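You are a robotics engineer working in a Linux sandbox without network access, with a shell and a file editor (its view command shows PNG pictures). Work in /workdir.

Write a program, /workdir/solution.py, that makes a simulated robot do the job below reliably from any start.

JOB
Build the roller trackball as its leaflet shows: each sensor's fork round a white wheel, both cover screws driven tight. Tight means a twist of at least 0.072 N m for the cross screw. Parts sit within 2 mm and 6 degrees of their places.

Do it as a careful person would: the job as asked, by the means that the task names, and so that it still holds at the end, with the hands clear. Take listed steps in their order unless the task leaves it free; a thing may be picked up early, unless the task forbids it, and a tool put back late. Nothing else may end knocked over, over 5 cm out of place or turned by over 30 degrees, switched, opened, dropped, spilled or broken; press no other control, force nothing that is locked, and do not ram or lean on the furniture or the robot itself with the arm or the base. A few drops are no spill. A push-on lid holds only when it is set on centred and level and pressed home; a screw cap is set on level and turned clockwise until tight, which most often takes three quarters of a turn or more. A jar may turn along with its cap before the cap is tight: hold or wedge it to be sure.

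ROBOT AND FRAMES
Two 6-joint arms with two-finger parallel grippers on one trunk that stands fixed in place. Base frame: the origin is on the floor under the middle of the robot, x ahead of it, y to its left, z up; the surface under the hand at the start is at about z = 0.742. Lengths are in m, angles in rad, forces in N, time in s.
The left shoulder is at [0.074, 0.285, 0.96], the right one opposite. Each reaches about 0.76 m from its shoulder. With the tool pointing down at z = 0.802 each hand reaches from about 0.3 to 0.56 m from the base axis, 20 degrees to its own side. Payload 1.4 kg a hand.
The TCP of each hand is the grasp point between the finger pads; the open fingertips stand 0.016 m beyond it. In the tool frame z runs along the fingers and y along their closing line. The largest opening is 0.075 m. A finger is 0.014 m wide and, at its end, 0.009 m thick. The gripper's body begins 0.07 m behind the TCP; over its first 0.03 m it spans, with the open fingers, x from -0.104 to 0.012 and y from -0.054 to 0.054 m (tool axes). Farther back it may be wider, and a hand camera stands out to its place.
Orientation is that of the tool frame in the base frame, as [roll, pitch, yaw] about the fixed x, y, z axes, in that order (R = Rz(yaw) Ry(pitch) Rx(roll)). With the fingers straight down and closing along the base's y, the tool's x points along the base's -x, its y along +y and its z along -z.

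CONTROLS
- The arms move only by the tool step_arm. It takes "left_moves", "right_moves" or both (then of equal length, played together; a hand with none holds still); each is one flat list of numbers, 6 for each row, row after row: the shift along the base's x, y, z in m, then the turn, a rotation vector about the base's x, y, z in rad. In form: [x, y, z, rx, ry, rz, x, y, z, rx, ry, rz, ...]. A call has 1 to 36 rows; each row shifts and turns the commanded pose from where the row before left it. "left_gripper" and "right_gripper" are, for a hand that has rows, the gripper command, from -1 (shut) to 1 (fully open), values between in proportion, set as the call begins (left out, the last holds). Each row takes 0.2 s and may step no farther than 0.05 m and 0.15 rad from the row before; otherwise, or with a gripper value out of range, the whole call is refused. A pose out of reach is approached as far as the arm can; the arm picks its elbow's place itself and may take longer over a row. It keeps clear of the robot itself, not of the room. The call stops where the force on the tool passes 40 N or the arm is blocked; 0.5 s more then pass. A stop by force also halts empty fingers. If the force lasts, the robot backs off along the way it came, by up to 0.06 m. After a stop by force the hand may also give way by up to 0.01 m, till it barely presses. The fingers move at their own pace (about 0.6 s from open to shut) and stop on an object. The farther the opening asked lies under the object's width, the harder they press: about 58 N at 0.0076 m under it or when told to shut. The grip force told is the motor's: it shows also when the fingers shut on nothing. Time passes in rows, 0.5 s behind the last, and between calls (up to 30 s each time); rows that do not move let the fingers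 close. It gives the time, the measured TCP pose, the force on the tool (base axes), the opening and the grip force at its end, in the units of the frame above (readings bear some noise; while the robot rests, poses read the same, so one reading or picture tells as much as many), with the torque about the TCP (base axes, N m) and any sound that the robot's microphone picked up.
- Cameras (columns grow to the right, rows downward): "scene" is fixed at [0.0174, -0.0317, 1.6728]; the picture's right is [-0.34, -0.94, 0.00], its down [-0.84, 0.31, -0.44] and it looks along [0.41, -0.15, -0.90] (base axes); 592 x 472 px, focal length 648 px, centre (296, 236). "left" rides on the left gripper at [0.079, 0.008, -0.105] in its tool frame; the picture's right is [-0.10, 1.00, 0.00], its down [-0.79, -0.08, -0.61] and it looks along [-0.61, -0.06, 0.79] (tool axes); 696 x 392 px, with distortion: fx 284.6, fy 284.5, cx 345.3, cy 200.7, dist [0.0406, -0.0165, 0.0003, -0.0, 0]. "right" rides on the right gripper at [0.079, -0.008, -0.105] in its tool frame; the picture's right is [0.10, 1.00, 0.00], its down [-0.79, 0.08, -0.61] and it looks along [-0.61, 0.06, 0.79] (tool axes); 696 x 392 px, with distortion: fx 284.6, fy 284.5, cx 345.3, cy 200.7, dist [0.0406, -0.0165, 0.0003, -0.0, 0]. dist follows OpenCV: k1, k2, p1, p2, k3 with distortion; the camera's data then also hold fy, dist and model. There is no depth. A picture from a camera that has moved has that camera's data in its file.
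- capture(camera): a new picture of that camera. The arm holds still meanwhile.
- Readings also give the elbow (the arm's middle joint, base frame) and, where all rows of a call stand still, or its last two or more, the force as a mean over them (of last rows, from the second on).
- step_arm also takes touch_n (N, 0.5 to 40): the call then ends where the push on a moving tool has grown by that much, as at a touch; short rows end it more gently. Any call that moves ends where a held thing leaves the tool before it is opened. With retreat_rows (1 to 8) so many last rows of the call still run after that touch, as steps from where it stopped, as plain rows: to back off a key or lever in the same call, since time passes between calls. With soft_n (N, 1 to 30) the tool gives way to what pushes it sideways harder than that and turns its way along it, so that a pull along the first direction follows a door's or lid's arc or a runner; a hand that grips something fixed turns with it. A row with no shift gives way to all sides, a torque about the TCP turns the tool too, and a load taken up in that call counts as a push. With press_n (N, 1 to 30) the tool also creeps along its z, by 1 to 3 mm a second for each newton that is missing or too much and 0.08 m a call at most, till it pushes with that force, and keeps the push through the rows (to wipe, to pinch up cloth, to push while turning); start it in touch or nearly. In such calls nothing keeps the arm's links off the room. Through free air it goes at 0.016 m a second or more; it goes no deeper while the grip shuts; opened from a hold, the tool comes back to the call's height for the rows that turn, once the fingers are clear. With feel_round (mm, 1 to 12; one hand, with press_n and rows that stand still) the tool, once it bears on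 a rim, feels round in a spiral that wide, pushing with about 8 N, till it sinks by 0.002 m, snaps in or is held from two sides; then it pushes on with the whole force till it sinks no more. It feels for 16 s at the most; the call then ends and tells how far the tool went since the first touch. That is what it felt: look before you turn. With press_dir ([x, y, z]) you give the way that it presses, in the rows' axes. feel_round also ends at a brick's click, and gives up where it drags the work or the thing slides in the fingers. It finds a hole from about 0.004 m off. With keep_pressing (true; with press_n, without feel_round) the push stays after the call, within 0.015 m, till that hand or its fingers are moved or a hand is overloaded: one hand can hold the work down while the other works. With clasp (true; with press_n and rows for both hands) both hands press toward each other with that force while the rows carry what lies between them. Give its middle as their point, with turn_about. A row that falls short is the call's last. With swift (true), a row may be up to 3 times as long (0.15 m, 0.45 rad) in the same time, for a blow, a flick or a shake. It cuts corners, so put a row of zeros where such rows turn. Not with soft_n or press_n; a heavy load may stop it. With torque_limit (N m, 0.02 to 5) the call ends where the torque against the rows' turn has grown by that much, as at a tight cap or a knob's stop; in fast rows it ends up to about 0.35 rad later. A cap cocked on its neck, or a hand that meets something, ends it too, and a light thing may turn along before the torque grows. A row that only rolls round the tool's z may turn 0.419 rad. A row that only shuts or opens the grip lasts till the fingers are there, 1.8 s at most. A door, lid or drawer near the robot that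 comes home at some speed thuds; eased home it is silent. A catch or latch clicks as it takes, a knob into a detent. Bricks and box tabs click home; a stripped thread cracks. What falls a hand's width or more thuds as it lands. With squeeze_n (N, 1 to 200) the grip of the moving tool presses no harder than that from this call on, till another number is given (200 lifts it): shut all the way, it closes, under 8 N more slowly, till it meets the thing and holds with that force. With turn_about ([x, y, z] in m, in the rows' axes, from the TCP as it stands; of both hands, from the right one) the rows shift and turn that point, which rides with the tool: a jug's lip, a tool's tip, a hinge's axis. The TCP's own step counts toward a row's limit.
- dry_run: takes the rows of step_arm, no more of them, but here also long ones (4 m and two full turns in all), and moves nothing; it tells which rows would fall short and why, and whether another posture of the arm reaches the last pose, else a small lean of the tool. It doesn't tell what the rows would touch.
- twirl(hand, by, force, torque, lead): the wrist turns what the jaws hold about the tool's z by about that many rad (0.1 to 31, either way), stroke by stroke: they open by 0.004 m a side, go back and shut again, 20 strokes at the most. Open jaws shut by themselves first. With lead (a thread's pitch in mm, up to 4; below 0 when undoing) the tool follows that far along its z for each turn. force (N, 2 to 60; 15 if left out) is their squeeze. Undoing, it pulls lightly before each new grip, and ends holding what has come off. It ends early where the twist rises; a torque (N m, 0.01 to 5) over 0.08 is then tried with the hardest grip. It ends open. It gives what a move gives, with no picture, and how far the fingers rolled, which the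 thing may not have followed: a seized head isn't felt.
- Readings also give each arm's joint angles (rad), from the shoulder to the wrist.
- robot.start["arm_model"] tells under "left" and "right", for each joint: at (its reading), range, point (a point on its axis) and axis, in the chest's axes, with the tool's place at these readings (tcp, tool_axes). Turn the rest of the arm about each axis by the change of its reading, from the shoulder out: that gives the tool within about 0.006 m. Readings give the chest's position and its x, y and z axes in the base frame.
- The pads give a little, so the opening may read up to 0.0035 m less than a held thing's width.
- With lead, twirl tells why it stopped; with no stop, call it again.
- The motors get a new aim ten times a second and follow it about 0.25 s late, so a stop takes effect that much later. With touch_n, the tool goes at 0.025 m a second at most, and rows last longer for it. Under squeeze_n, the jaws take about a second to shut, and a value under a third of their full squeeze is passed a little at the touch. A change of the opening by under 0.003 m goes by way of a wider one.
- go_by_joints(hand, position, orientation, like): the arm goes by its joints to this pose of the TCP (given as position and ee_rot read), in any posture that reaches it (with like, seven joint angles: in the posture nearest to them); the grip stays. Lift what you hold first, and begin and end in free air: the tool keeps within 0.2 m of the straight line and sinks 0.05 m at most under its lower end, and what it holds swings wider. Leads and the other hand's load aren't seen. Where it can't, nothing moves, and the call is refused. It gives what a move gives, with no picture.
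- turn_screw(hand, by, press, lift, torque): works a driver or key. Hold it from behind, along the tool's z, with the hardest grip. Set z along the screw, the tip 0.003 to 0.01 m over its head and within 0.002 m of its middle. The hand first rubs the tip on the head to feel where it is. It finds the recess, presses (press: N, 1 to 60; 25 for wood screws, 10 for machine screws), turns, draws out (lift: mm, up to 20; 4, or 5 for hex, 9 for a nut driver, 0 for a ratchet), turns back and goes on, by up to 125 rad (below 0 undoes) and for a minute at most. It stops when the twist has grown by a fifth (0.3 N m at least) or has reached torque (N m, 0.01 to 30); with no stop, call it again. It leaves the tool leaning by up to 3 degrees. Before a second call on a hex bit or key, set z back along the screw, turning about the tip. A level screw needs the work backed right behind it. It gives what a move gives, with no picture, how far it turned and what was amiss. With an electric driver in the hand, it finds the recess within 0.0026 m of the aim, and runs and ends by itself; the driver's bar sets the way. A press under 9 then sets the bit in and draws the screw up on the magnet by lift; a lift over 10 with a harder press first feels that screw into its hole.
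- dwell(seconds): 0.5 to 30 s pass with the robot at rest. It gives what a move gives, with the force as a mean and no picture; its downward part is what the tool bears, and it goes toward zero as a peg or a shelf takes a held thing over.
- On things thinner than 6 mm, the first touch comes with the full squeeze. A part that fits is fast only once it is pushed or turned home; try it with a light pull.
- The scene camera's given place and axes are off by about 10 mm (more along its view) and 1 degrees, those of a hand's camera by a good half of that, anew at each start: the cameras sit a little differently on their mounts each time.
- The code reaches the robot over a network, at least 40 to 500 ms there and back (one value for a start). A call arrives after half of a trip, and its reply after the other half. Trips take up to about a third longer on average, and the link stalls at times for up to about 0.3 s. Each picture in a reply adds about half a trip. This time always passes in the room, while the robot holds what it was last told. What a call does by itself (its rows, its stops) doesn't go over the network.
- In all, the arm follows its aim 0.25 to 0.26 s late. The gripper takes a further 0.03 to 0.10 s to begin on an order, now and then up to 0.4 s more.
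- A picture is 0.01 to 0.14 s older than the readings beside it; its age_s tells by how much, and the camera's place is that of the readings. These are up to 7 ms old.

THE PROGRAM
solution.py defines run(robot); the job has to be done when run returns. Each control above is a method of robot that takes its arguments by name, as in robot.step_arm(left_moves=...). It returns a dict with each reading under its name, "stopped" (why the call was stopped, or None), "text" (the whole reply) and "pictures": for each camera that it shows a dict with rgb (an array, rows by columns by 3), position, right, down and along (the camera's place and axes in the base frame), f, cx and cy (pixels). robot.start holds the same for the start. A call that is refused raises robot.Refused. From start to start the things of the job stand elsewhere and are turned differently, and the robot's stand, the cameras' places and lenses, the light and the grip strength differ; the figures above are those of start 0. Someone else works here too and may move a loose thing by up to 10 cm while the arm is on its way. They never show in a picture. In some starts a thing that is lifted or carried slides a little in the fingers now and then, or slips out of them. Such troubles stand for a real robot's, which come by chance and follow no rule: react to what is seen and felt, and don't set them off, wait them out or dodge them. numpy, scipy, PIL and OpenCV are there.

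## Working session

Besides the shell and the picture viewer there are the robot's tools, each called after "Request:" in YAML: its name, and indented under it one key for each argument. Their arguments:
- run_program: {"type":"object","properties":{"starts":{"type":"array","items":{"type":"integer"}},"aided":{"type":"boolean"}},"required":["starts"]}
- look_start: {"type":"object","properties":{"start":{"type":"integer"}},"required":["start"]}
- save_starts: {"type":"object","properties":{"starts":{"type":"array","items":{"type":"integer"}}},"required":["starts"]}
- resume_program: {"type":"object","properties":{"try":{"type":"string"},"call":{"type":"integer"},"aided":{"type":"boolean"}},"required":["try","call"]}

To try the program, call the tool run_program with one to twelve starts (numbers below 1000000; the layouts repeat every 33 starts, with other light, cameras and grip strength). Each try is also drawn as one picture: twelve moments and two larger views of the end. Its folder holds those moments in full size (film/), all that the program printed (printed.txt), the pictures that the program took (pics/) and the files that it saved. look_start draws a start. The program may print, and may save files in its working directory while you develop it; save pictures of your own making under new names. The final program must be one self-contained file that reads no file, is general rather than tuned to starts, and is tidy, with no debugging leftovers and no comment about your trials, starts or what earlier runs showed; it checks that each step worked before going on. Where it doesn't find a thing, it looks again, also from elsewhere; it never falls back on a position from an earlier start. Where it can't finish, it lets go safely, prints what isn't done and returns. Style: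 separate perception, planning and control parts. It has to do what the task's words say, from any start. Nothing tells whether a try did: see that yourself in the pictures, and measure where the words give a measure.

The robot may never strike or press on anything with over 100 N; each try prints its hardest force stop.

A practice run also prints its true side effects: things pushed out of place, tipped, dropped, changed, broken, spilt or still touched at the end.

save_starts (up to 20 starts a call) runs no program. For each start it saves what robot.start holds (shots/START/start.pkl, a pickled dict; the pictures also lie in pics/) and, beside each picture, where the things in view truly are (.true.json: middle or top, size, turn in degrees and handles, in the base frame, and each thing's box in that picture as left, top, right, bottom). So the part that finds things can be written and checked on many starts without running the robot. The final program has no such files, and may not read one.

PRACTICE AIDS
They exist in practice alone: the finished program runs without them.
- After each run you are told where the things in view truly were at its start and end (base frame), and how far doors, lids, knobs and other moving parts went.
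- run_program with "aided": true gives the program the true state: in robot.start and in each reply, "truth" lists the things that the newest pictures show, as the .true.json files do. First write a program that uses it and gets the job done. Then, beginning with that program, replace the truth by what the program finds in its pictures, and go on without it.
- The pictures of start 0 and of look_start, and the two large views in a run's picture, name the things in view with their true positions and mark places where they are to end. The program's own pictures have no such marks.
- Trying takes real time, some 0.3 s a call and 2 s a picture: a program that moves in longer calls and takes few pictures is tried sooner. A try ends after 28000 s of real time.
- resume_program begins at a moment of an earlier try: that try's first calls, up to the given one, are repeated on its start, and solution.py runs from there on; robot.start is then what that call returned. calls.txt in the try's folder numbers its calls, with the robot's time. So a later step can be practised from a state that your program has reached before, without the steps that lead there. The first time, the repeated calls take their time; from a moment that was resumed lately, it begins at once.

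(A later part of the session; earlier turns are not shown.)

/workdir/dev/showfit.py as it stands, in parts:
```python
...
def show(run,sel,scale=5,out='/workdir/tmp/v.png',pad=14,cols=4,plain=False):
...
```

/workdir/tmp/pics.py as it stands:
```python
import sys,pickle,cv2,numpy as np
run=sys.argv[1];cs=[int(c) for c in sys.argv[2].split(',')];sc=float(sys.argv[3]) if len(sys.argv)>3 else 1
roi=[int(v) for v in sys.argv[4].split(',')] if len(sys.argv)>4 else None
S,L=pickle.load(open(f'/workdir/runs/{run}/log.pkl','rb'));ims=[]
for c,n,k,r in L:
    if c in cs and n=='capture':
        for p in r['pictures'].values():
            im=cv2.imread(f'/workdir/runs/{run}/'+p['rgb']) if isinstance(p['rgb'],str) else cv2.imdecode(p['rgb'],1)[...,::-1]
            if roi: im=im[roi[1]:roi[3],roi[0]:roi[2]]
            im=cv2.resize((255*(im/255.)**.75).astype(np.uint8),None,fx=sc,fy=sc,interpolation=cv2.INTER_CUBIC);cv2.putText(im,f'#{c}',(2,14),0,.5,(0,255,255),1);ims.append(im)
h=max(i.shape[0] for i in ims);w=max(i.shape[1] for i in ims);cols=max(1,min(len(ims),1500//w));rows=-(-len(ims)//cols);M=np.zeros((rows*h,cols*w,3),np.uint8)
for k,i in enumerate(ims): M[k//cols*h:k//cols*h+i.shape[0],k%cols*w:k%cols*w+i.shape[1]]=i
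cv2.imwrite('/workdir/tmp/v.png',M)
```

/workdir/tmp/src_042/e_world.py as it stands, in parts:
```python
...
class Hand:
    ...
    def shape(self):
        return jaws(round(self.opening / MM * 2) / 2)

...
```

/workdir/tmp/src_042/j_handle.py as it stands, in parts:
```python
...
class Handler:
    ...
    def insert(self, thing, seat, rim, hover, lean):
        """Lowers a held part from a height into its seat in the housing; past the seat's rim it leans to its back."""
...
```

```bash
cd /workdir; cat src/d_match.py
```

```text
# ======================================================================================
# Perception
# ======================================================================================

class Picture:
    """A hand camera's picture, with its colours scaled so that the table has its usual tint."""

    def __init__(self, data, gain=np.ones(3)):
        self.rgb = data["rgb"].astype(np.float32) / 255 * np.float32(gain)
        self.focal = np.array([data["f"], data.get("fy", data["f"])])
        self.centre = np.array([data["cx"], data["cy"]])
        self.distortion = np.array(data.get("dist", np.zeros(5)), float)
        self.height, self.width = self.rgb.shape[:2]
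        self.softened = {}

    def rebalance(self, gain):
        self.rgb, self.softened = self.rgb * np.float32(gain), {}

    def project(self, points):
        """Pixels of points that are given in the camera's frame."""
        x, y = np.moveaxis(points[..., :2] / np.maximum(points[..., 2:], 1e-3), -1, 0)
        k1, k2, p1, p2, k3 = self.distortion
        r2 = np.minimum(x * x + y * y, 3.0)
        scale = 1 + r2 * (k1 + r2 * (k2 + r2 * k3))
        bent = np.stack([x * scale + 2 * p1 * x * y + p2 * (r2 + 2 * x * x),
                         y * scale + 2 * p2 * x * y + p1 * (r2 + 2 * y * y)], -1)
        return bent * self.focal + self.centre

    def rays(self, pixels):
        """Unit rays, in the camera's frame, through pixels."""
        pixels = np.asarray(pixels, float).reshape(-1, 2)
        rays = np.c_[(pixels - self.centre) / self.focal, np.ones(len(pixels))]
        for _ in range(4):
            rays[:, :2] += (pixels - self.project(rays)) / self.focal
        return unit(rays)

    def holds(self, pixels, margin=3):
        return ((pixels > margin) & (pixels < [self.width - 1 - margin, self.height - 1 - margin])).all(-1)

    def sample(self, pixels, blur=0.0):
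        """Colours at a two-dimensional array of pixels."""
        if blur not in self.softened:
            self.softened[blur] = cv2.GaussianBlur(self.rgb, (0, 0), blur) if blur else self.rgb
        return cv2.remap(self.softened[blur], pixels.astype(np.float32), None, cv2.INTER_LINEAR,
                         borderMode=cv2.BORDER_REPLICATE)


def cast_into(bodies, rays, up):
    """Depth and expected colour along camera rays; bodies are (shape, pose in the camera's frame)."""
    depth = np.full(len(rays), np.inf)
    colour = np.tile(COLOURS["table"], (len(rays), 1))
    for shape, frame in bodies:
        reach, piece, normal = shape.cast(inverse(frame)[:3, 3], rays @ frame[:3, :3])
        hit = reach < depth
        light = 0.55 + 0.45 * np.clip(normal[hit] @ (up @ frame[:3, :3]), 0, 1)
        depth[hit] = reach[hit]
        colour[hit] = np.array([COLOURS[name] for name in shape.materials])[piece[hit]] * light[:, None]
    return depth, colour


class Edges:
    """The edges that a shape should show in a picture, with the change of colour across each."""

    def __init__(self, picture, shape, frame, others, up):
        self.picture = picture
        index = shape.outline(inverse(frame)[:3, 3])
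        points = apply(frame, shape.points[index])
        tangents = shape.tangents[index] @ frame[:3, :3].T
        sideways = np.cross(tangents, unit(points))
        keep = (points[:, 2] > 0.02) & picture.holds(picture.project(points)) & (np.linalg.norm(sideways, axis=1) > 0.2)
        index, points, tangents, sideways = index[keep], points[keep], tangents[keep], unit(sideways[keep])
        rays, count = unit(points), len(points)
        aside = sideways * 0.7 / picture.focal[0]
        depth, colour = cast_into([(shape, frame)] + list(others),
                                  unit(np.vstack([rays, rays - aside, rays + aside])), up)
        before, after = colour[count:2 * count], colour[2 * count:]
        change = (after - before) / (0.25 + (after + before).mean(1, keepdims=True) / 2)
        change = change + 1.0 * (change - change.mean(1, keepdims=True))
        shiny = np.isnan(change[:, 0])
        depth = depth.reshape(3, count) - np.linalg.norm(points, axis=1)
        stepped = np.abs(np.minimum(depth[1], 1) - np.minimum(depth[2], 1)) > 1.5 * MM
        plain = np.isnan(before[:, 0]) != np.isnan(after[:, 0])
        keep = (depth[0] > -0.15 * MM) & np.where(shiny, stepped | plain, np.linalg.norm(change, axis=1) > 0.42)
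        self.index, self.shiny = index[keep], shiny[keep]
        self.change = unit(np.where(shiny[:, None], 1.0, change)[keep])
        self.points = shape.points[self.index]
        self.pixels = picture.project(points[keep])
        along = unit(picture.project(points[keep] + 1e-4 * tangents[keep]) - self.pixels)
        self.normals = np.c_[-along[:, 1], along[:, 0]]
        flip = ((picture.project(points[keep] + 1e-4 * sideways[keep]) - self.pixels) * self.normals).sum(1) < 0
        self.normals[flip] *= -1

    def response(self, reach, blur):
        """How well the picture shows each edge, at offsets along its normal."""
        offsets = np.arange(-reach - 1, reach + 1.01, 0.5)
        line = self.pixels[:, None] + offsets[None, :, None] * self.normals[:, None]
        along = self.normals[:, None, ::-1] * [1, -1]
        profile = sum(self.picture.sample(line + k * along, blur) for k in (-0.9, 0, 0.9)) / 3
        slope = (profile[:, 2:] - profile[:, :-2]) * (1 + blur) / (0.25 + profile.mean((1, 2)))[:, None, None]
        response = np.einsum("nkc,nc->nk", slope, self.change)
        response[self.shiny] = np.linalg.norm(slope[self.shiny], axis=2)
        return offsets[1:-1], response

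    def search(self, reach, blur):
        """Finds each edge's nearest strong match: sets its offset (pixels) and its weight."""
        offsets, response = self.response(reach, blur)
        left, middle, right = response[:, :-2], response[:, 1:-1], response[:, 2:]
        merit = np.where((middle >= left) & (middle > right), np.clip(middle, 0, 0.6), 0)
        best = (merit * np.exp(-0.5 * (offsets[1:-1] / (0.7 * reach)) ** 2)).argmax(1)
        rows = np.arange(len(best))
        left, middle, right = left[rows, best], middle[rows, best], right[rows, best]
        self.offsets = offsets[1:-1][best] + np.clip(0.25 * (right - left) / np.maximum(2 * middle - left - right, 1e-6), -0.5, 0.5)
        self.weights = np.clip((merit[rows, best] - 0.04) / 0.16, 0, 1)
        self.targets = self.pixels + self.offsets[:, None] * self.normals

    def best_shift(self, reach):
        """The shift of the whole outline, in pixels, at which the picture agrees with it most."""
        offsets, response = self.response(int(1.42 * reach) + 1, 1.0)
        response = np.clip(response, -0.1, 0.3)
        grid = np.array(list(itertools.product(np.arange(-reach, reach + 0.1), repeat=2)))
        column = np.rint((self.normals @ grid.T - offsets[0]) * 2).astype(int)
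        merit = np.take_along_axis(response, column, 1).sum(0)
        return grid[(merit * (1 - 0.1 * (grid ** 2).sum(1) / reach ** 2)).argmax()]

    def misfit(self, frame):
        """Residuals (pixels) at a pose, and their derivatives by a step in the shape's own frame."""
        points = apply(frame, self.points)
        residuals = ((self.picture.project(points) - self.targets) * self.normals).sum(1)
        scaled = self.normals * self.picture.focal / points[:, 2:]
        gradient = np.c_[scaled, -(scaled * points[:, :2]).sum(1) / points[:, 2]] @ frame[:3, :3]
        return residuals, np.c_[gradient, np.cross(self.points, gradient)]


class Fit:
    """A shape's pose in a camera's frame, how sure it is, and what share of its edges was found."""

    def __init__(self, frame, information=np.zeros((6, 6)), share=0.0, count=0):
        self.frame, self.information, self.share, self.count = frame, information, share, count


def fit_shape(picture, shape, guess, spread, others=(), up=None, reach=6, start=None):
    """Refines a guessed pose; spread is its uncertainty (six values or a covariance, own frame)."""
    up = guess[:3, 2] if up is None else up
    prior = np.linalg.inv(np.diag(np.square(spread)) if np.ndim(spread) == 1 else spread)
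    frame, swell = guess if start is None else start, 0.0
    for stage, (width, blur) in enumerate([(4, 1.0), (2.5, 0.6), (1.5, 0.0), (1.5, 0.0)]):
        edges = Edges(picture, shape, frame, others, up)
        if len(edges.index) < 8:
            return Fit(guess)
        slid = np.zeros(len(edges.index))
        if stage == 0 and reach > 2:
            slide = edges.best_shift(reach)
            edges.pixels, slid = edges.pixels + slide, edges.normals @ slide
        edges.search(width, blur)
        polarity = np.where(edges.shiny, 0, edges.change.sum(1) / np.sqrt(3))
        noise = 0.25 * np.sqrt(1 + len(edges.index) / 25) * (1 + blur)
        for iteration in range(5):
            residuals, slopes = edges.misfit(frame)
            residuals = residuals + swell * polarity
            judged = residuals + slid if iteration == 0 else residuals
            weights = edges.weights / (1 + (judged / (0.3 * width)) ** 2) ** 2 / noise ** 2
            slopes = np.c_[slopes, polarity]
            normal = slopes.T @ (slopes * weights[:, None])
            pull = slopes.T @ (residuals * weights) + np.r_[prior @ step_of(inverse(guess) @ frame), swell * 25]
            normal[6, 6] += 25
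            information = normal[:6, :6] - np.outer(normal[6, :6], normal[6, :6]) / normal[6, 6]
            normal[:6, :6] += prior
            step = -np.linalg.solve(normal, pull)
            frame, swell = frame @ nudge(step), swell + step[6]
    found = edges.weights * (np.abs(residuals) < 0.8)
    return Fit(frame, information, found.mean() / shape.clarity, found.sum())


def refit(picture, shape, guess, spread, others, up, reach, start=None):
    """Fits once with a wide search and, where that was wide, again from its result."""
    fit = fit_shape(picture, shape, guess, spread, others, up, reach, start)
    return fit_shape(picture, shape, guess, spread, others, up, 3, fit.frame) if reach > 4 else fit
```

```bash
cd /workdir; python tmp/pics.py 043_start100 254 2; cp tmp/v.png tmp/v1.png; grep -E "seats|!!|release|take " runs/043_start124/trace.txt | cut -c1-150 | head -16; cat tmp/tru.py
```

```text
  take encoder roller 1 left tool z [0.34, -0.02, -0.94] x [-0.94, 0.04, -0.34]
  release encoder roller 1 at [-0.4 24.0 18.0 -0.2 0.3 0.1]
  seats encoder roller 1: 0.60 n128 | 0.60 n128 | 0.64 n131 | 0.67 n138
  take encoder roller 2 left tool z [0.34, -0.02, -0.94] x [-0.94, 0.04, -0.34]
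  release encoder roller 2 at [-24.7 0.3 17.8 -0.2 0.3 -89.6]
  seats encoder roller 2: 0.58 n126 | 0.57 n125 | 0.71 n175 | 0.72 n174
  take idler roller right tool z [0.34, -0.02, -0.94] x [-0.94, 0.04, -0.34]
  release idler roller at [15.7 -17.3 18.0 -0.1 0.0 45.5]
  seats idler roller: 0.84 n167 | 0.82 n166 | 0.42 n87 | 0.48 n90
  take sensor 1 right tool z [0.0, 0.0, -1.0] x [-0.79, -0.62, -0.0]
!! #236 fit the sensors: the sensor 1 does not go into its seat
  take sensor 1 right tool z [-0.01, 0.01, -1.0] x [-0.91, -0.41, 0.01]
!! #324 fit the sensors: the sensor 1 does not go into its seat
  take sensor 1 right tool z [-0.01, -0.01, -1.0] x [0.46, -0.89, 0.01]
!! #430 fit the sensors: the sensor 1 does not go into its seat
  take sensor 1 right tool z [-0.01, 0.0, -1.0] x [-1.0, 0.0, 0.01]
import sys,pickle
# run name-part calls
S,L=pickle.load(open(f'/workdir/runs/{sys.argv[1]}/log.pkl','rb'));cs=[int(c) for c in sys.argv[3].split(',')]
for c,n,k,r in L:
    if c in cs:
        print(c,[{a:b for a,b in t.items() if a not in('name','box','boxes','pictures')} for t in r.get('truth',[]) if sys.argv[2] in t['name']])
```

View /workdir/tmp/v1.png

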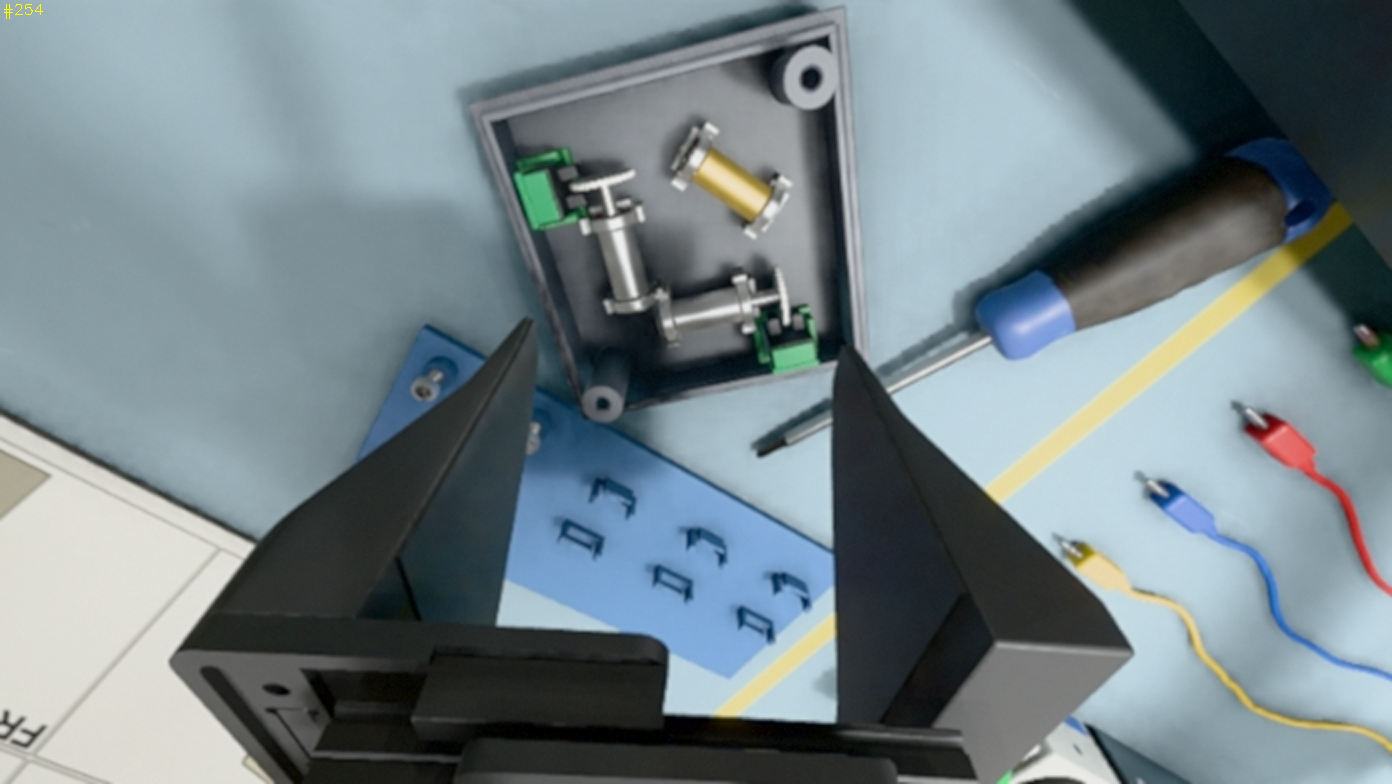

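```bash
cd /workdir; awk '/take sensor 1/{c++} c==1' runs/043_start124/trace.txt | grep -v " obs rest\| obs cover\|obs screwd" | cut -c1-135 | head -48
```

```text
  take sensor 1 right tool z [0.0, 0.0, -1.0] x [-0.79, -0.62, -0.0]
  #156 l move19 err [0.2 0.5 -0.3 -0.1 0.3 -0.5] at [250.2 420.5 979.7]
  #158 r move16 err [1.4 0.6 1.1 -0.0 -0.3 -0.0] at [430.1 -83.6 810. ]
  #159 obs housing ok 0.72 n493 [-0.6 0.2 0.4 0.0 0.1 0.0]
  #159 obs sensor 1 ok 0.70 n167 [-0.2 -0.0 0.0 -0.0 -0.0 -0.1]
  #160 r move9 err [1.1 0.3 0.1 -0.1 -0.4 -0.3] at [429.6 -83.7 774. ]
  #161 obs housing ok 0.69 n468 [-0.4 -0.1 0.4 0.0 0.1 0.1]
  #161 obs sensor 1 ok 0.55 n86 [-0.1 -0.2 -0.2 0.0 0.1 -0.2]
  #162 r move1 err [1.0 0.2 -0.1 0.0 -0.2 -0.0] at [429.5 -83.8 773.9]
  #163 r move1 err [0.2 -0.4 -0.1 -0.1 -0.1 0.2] at [428.7 -84.5 773.9]
  #164 jaws 0 -> 15.0 55.3N
  #165 r move9 err [0.1 0.1 -0.8 0.0 -0.0 0.0] at [428.7 -84.3 808.2]
  #166 held sensor 1 0.64 n92 | 0.62 n90 -> [0.2 -0.0 0.1 0.2 -0.3 0.0]
  #168 r move7 err [-0.7 -0.5 -0.5 -0.0 0.2 0.1] at [373.5 -91.4 815. ]
  #170 l move20 err [-0.1 0.9 -1.1 0.1 0.1 -0.0] at [266.   48.1 804.1]
  #171 obs housing ok 0.67 n592 [0.4 0.1 0.1 0.0 0.1 -0.0]
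  #172 obs housing ok 0.57 n702 [0.2 0.2 0.3 -0.0 0.1 -0.1]
  #171 held sensor 1 0.46 n66 | 0.48 n46 -> [0.0 0.0 -0.0 0.2 -0.1 -0.0]
  #172 obs sensor 1 FAIL 0.25 n30 [-0.0 -0.2 0.9 0.5 0.0 -0.1]
  #172 SIDE sensor 1 FAIL in tool [0.0 -0.0 -0.0 0.0 0.0 0.0] vs housing [0.0 0.0 0.0 -0.0 -0.0 0.0]
  #173 r move6 err [0.1 0.0 -0.3 -0.1 0.1 0.0] at [375.4 -90.3 794.1]
  #174 obs housing ok 0.60 n504 [-0.4 0.1 -0.2 -0.0 0.0 -0.1]
  #175 obs housing ok 0.58 n670 [0.0 -0.0 0.1 0.0 0.0 -0.0]
  #174 held sensor 1 0.35 n51 | 0.48 n47
  #175 obs sensor 1 FAIL 0.15 n17 [-0.2 1.6 -3.1 -0.5 0.1 -0.0]
  #175 SIDE sensor 1 FAIL in tool [0.0 -0.0 -0.0 0.0 0.0 0.0] vs housing [0.0 0.0 0.0 -0.0 -0.0 -0.0]
  #176 r move1 err [-0.1 0.6 0.1 0.0 -0.1 -0.1] at [375.1 -89.7 794.3]
  #177 r move1 err [-0.1 0.1 -0.1 -0.0 0.1 0.0] at [375.3 -90.1 794.2]
  #178 r move10 err [0.7 0.8 5.3 0.2 -0.3 -0.0] at [374.7 -90.2 791.7]
  #179 r move5 err [0.8 0.8 0.0 0.1 -0.2 0.0] at [375.5 -89.4 815.5]
  #180 obs housing ok 0.69 n605 [-0.2 0.2 -0.1 -0.0 0.0 -0.1]
  #181 obs housing ok 0.56 n692 [0.1 -0.1 0.1 0.0 0.0 0.0]
  #180 held sensor 1 0.54 n78 | 0.48 n47 -> [-0.0 0.0 0.0 0.1 -0.2 0.0]
  #181 obs sensor 1 FAIL 0.28 n34 [0.1 -0.5 1.2 0.5 -0.0 0.0]
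  #181 SIDE sensor 1 FAIL in tool [0.0 -0.0 -0.0 0.0 0.0 0.0] vs housing [-0.0 -0.0 0.0 0.0 -0.0 0.0]
  #182 r move6 err [-0.1 -0.4 -0.5 0.1 -0.0 -0.1] at [375.5 -90.4 794. ]
  #183 obs housing ok 0.63 n519 [-0.0 -0.1 0.0 -0.0 0.0 -0.0]
  #184 obs housing ok 0.55 n630 [-0.0 -0.0 0.1 -0.0 0.0 0.0]
  #183 held sensor 1 0.36 n53 | 0.53 n55
  #184 obs sensor 1 FAIL 0.14 n18 [0.1 -0.3 0.8 0.7 0.0 -0.1]
  #184 SIDE sensor 1 FAIL in tool [0.0 -0.0 -0.0 0.0 0.0 0.0] vs housing [0.0 -0.0 0.0 -0.0 0.0 -0.0]
  #185 r move1 err [0.1 0.4 0.2 -0.1 -0.1 0.0] at [375.4 -89.7 794.3]
  #186 r move10 err [0.1 0.4 5.0 0.2 -0.2 0.1] at [374.2 -90.1 791.4]
  #187 r move6 err [-0.1 0.5 -0.1 -0.1 0.1 -0.0] at [374.2 -89.6 815.4]
  #188 obs housing ok 0.69 n610 [-0.2 0.1 -0.2 0.0 0.0 0.0]
  #189 obs housing ok 0.55 n672 [0.1 -0.1 0.1 -0.0 0.0 0.0]
  #188 held sensor 1 0.45 n66 | 0.53 n55 -> [0.1 -0.0 -0.1 0.1 0.1 -0.0]
  #189 obs sensor 1 FAIL 0.27 n32 [-0.2 1.5 -0.9 1.8 0.2 -0.2]
```

```bash
cd /workdir; python - <<'E'
import sys;sys.path.insert(0,'/workdir/dev')
from showfit import *
show('043_start124',[('sensor',166),('sensor',171),('sensor',172),('sensor',174),('sensor',175)],plain=True,pad=30,scale=4,cols=4)
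E
python tmp/tru.py 043_start124 sensor 159,166,171,174,183; python tmp/tru.py 043_start124 housing 174,183
```

```text
159 [{'centre': [0.441, -0.075, 0.756], 'size': [0.016, 0.016, 0.028], 'yaw': 128.0, 'tilt': 0, 'foot_top_z': [0.742, 0.77]}, {'centre': [0.549, -0.33, 0.756], 'size': [0.016, 0.016, 0.028], 'yaw': -16.0, 'tilt': 0, 'foot_top_z': [0.742, 0.77]}]
166 [{'centre': [0.441, -0.075, 0.791], 'size': [0.016, 0.016, 0.028], 'yaw': 128.0, 'tilt': 0, 'foot_top_z': [0.777, 0.805]}, {'centre': [0.549, -0.33, 0.756], 'size': [0.016, 0.016, 0.028], 'yaw': -16.0, 'tilt': 0, 'foot_top_z': [0.742, 0.77]}]
171 [{'centre': [0.387, -0.082, 0.797], 'size': [0.016, 0.016, 0.028], 'yaw': 115.0, 'tilt': 1, 'foot_top_z': [0.783, 0.811]}, {'centre': [0.549, -0.33, 0.756], 'size': [0.016, 0.016, 0.028], 'yaw': -16.0, 'tilt': 0, 'foot_top_z': [0.742, 0.77]}]
174 [{'centre': [0.389, -0.082, 0.776], 'size': [0.016, 0.016, 0.028], 'yaw': 115.0, 'tilt': 1, 'foot_top_z': [0.762, 0.79]}, {'centre': [0.549, -0.33, 0.756], 'size': [0.016, 0.016, 0.028], 'yaw': -16.0, 'tilt': 0, 'foot_top_z': [0.742, 0.77]}]
183 [{'centre': [0.388, -0.081, 0.776], 'size': [0.016, 0.016, 0.028], 'yaw': 115.0, 'tilt': 1, 'foot_top_z': [0.762, 0.79]}, {'centre': [0.549, -0.33, 0.756], 'size': [0.016, 0.016, 0.028], 'yaw': -16.0, 'tilt': 0, 'foot_top_z': [0.742, 0.77]}]
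174 [{'centre': [0.336, -0.076, 0.762], 'size': [0.112, 0.112, 0.041], 'yaw': -66.0, 'tilt': 0, 'foot_top_z': [0.742, 0.783]}]
183 [{'centre': [0.336, -0.076, 0.762], 'size': [0.112, 0.112, 0.041], 'yaw': -66.0, 'tilt': 0, 'foot_top_z': [0.742, 0.783]}]
```

View /workdir/tmp/v.png

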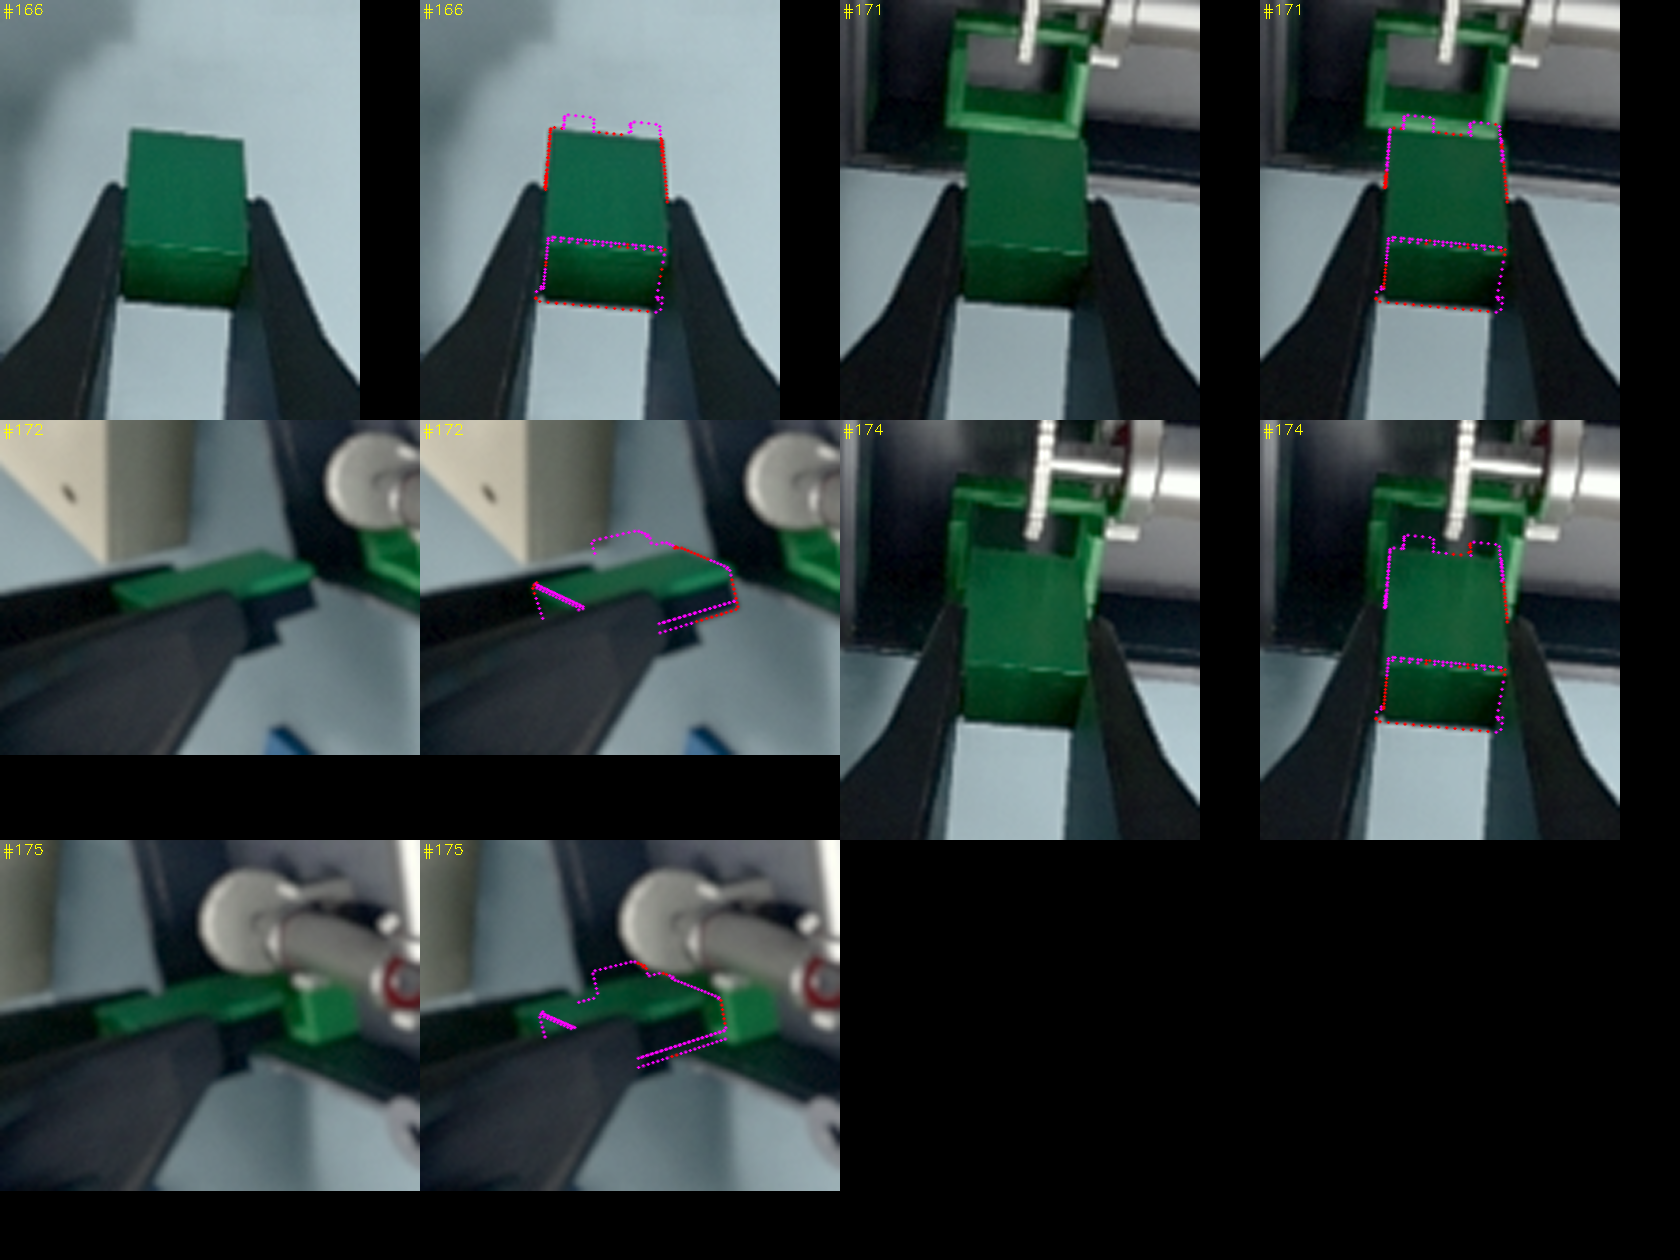

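```bash
cd /workdir; F='obs rest\|obs cover\|obs screwd\|obs housing'; echo 123; grep -v "$F" runs/043_start123/trace.txt | grep -B9 -A1 "^!! #166" | cut -c1-140; echo 118; grep -v "$F" runs/043_start118/trace.txt | grep -B7 -A1 "^!! #207\|^!! #244\|^!! #389" | cut -c1-140; for s in 124 123 118 105 110 115; do echo $s $(grep identify runs/043_start$s/trace.txt | head -7 | tr -s ' ' | sed 's/identify //' ); done
```

```text
123
  #158 r move18 err [-1.1 -1.0 -2.3 -0.2 0.2 -0.4] at [ 424.6 -176.2  807.1]
  #159 obs sensor 1 ok 0.84 n90 [-0.8 0.5 0.1 0.0 0.0 0.3]
  #160 r move8 err [0.6 -0.1 -0.0 -0.1 -0.0 0.1] at [ 427.1 -175.6  774.3]
  #161 obs sensor 1 ok 0.46 n52 [-0.0 -0.0 0.0 -0.0 0.0 0.2]
  #162 r move1 err [0.0 0.2 0.3 -0.0 -0.0 -0.0] at [ 426.7 -175.3  774.8]
  #163 jaws 0 -> 14.9 59.1N
  #164 r move9 err [-0.2 -0.6 0.4 0.0 -0.2 -0.0] at [ 426.3 -175.9  810.2]
  #165 held sensor 1 0.01 n1 | 0.05 n5
#166 step_arm: stopped in row 1 (right hand): the held thing left the tool; the commanded pose is now the measured one {'time': 364.6, "righ
!! #166 fit the sensors: stopped in row 1 (right hand): the held thing left the tool; the commanded pose is now the measured one
   in fit_sensors > fit_all > fit_one_of > take > slide > follow > send
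118
  #199 jaws 0.023 -> 23.0 0.1N
  #200 r move9 err [-1.6 -0.8 -1.6 -0.0 0.0 -0.0] at [ 319.3 -168.3  812.6]
  seats sensor 1: 0.43 n29 | 0.49 n34 | 0.81 n115 | 0.86 n124
  take sensor 2 right tool z [0.28, 0.2, -0.94] x [-0.76, -0.56, -0.34]
  #204 l move22 err [0.5 -0.5 -0.0 0.1 -0.1 0.0] at [250.5 419.5 980. ]
  #206 r move22 err [0.4 0.9 2.3 -0.0 -0.2 -0.1] at [ 583.1 -130.2  815.2]
  #207 obs sensor 2 FAIL 0.40 n55 [1.0 -1.9 -0.2 0.0 0.0 -0.0]
!! #207 fit the sensors: the sensor 2 is not where it was expected
   in fit_sensors > fit_all > fit_one_of > take > locate
--
  #238 l move15 err [0.5 -0.7 -0.2 0.0 -0.0 -0.3] at [250.5 419.3 979.8]
  #240 r move18 err [1.0 0.4 0.8 0.3 -0.2 0.0] at [ 564.5 -143.2  816.7]
  #241 identify [ 589.5 -128.7  764. ] 0.60 n125
  #241 obs sensor 2 ok 0.59 n123 [-0.1 -0.8 0.1 0.0 -0.1 -0.1]
  take sensor 2 right tool z [0.28, 0.2, -0.94] x [-0.76, -0.55, -0.34]
  #243 r move9 err [0.2 0.0 -0.0 -0.0 -0.1 -0.1] at [ 580.8 -134.1  812.8]
  #244 obs sensor 2 FAIL 0.35 n47 [-0.0 0.4 -0.1 -0.0 0.0 0.0]
!! #244 fit the sensors: the sensor 2 is not where it was expected
   in fit_sensors > fit_all > fit_one_of > take > locate
--
  #383 r move1 err [0.2 -0.0 -1.5 -0.4 0.2 -0.0] at [ 584.8 -130.9  776.7]
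  #384 r move1 err [-1.3 -1.4 -2.3 -0.3 0.0 0.2] at [ 583.5 -132.4  775.9]
  #385 r move1 err [2.4 0.7 2.9 0.3 -0.6 0.3] at [ 587.1 -130.3  781.1]
  #386 r move1 err [-0.9 -0.2 -0.7 -0.2 0.1 0.1] at [ 583.8 -131.2  777.4]
  #387 jaws 0 -> 0.1 41.6N
  #388 jaws 0.023 -> 23.0 0.1N
  #389 r move7 err [1.4 -0.0 6.2 0.2 -0.9 -0.1] at [ 588.5 -130.4  824.9]
!! #389 fit the sensors: the sensor 2 is not where it was expected
   in fit_sensors > fit_all > fit_one_of > take
124 #36 [ 582.4 -111.9 772. ] 1.22 n44 #39 [429.9 -86.6 764. ] 0.88 n196 #42 [ 548.1 -338.2 764. ] 1.05 n208 #480 [ 298.4 -332.1 764. ] 0.96 n136
123 #36 [461.3 -93.5 772. ] 0.97 n35 #39 [ 426.3 -174.2 764. ] 0.96 n164 #42 [ 212.6 -256.8 764. ] 0.72 n150 #203 [ 419.8 -210.6 764. ] 0.60 n125 #248 [ 419.6 -198.1 764. ] 0.30 n64 #253 [364.1 162.4 764. ] 0.23 n46 #289 [ 420.8 -200.7 764. ] 0.35 n74
118 #36 [534.1 -69.7 772. ] 1.05 n38 #39 [ 590.3 -247.5 764. ] 0.67 n98 #42 [ 592. -127.4 764. ] 0.60 n126 #241 [ 589.5 -128.7 764. ] 0.60 n125 #278 [ 587.3 -130.6 764. ] 0.65 n120 #332 [ 587.4 -129.8 764. ] 0.65 n136 #371 [ 587.2 -130.9 764. ] 0.68 n127
105 #67 [525.2 -60.9 772. ] 1.35 n47 #70 [ 461.9 -251.9 764. ] 0.72 n160 #73 [ 586.7 -134.8 764. ] 1.11 n212 #346 [329.6 54.7 764. ] 0.85 n97
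110 #36 [ 551.9 -135.8 772. ] 1.10 n39 #39 [323.9 -66.7 764. ] 1.07 n261 #42 [345.1 -22.6 764. ] 0.03 n6 #47 [306.4 218.2 764. ] 0.38 n70 #83 [382.7 15. 764. ] 1.00 n174
115 #36 [498.6 -65.1 772. ] 0.79 n27 #41 [404.1 163.6 764. ] 1.18 n155 #46 [ 189.5 -126.6 764. ] 0.19 n44 #51 [479.4 271.4 764. ] 0.33 n65 #56 [ 338.2 -180.4 764. ] 0.00 n0 #90 [ 191.2 -125.5 764. ] 0.17 n36 #95 [204.2 228.6 764. ] 0.42 n90
```

```bash
cd /workdir; python - <<'E'
import sys;sys.path.insert(0,'/workdir/dev')
from showfit import *
ims=[]
for run,sel in (('043_start123',[('sensor',159),('sensor',161),('sensor',165)]),('043_start118',[('sensor',42),('sensor',207),('sensor',241)])):
    show(run,sel,plain=True,pad=22,scale=2.7,cols=6);ims.append(cv2.imread('tmp/v.png'))
w=max(i.shape[1] for i in ims);cv2.imwrite('tmp/v.png',np.vstack([np.pad(i,((0,0),(0,w-i.shape[1]),(0,0))) for i in ims]))
E
python tmp/tru.py 043_start123 sensor 159,161,165 | sed "s/'size': [^]]*\], //g"; grep -n "take sensor" runs/043_start123/trace.txt | head -3
```

```text
159 [{'centre': [0.214, -0.256, 0.756], 'yaw': -109.0, 'tilt': 0, 'foot_top_z': [0.742, 0.77]}, {'centre': [0.429, -0.166, 0.756], 'yaw': -171.0, 'tilt': 0, 'foot_top_z': [0.742, 0.77]}]
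161 [{'centre': [0.214, -0.256, 0.756], 'yaw': -109.0, 'tilt': 0, 'foot_top_z': [0.742, 0.77]}, {'centre': [0.429, -0.166, 0.756], 'yaw': -171.0, 'tilt': 0, 'foot_top_z': [0.742, 0.77]}]
165 [{'centre': [0.214, -0.256, 0.756], 'yaw': -109.0, 'tilt': 0, 'foot_top_z': [0.742, 0.77]}, {'centre': [0.432, -0.188, 0.75], 'yaw': -172.0, 'tilt': 90, 'foot_top_z': [0.742, 0.758]}]
208:  take sensor 1 right tool z [-0.02, 0.17, -0.98] x [0.12, -0.98, -0.17]
264:  take sensor 1 right tool z [0.17, 0.02, -0.98] x [-0.98, -0.11, -0.17]
373:  take sensor 2 right tool z [-0.32, 0.12, -0.94] x [-0.88, 0.32, 0.34]
```

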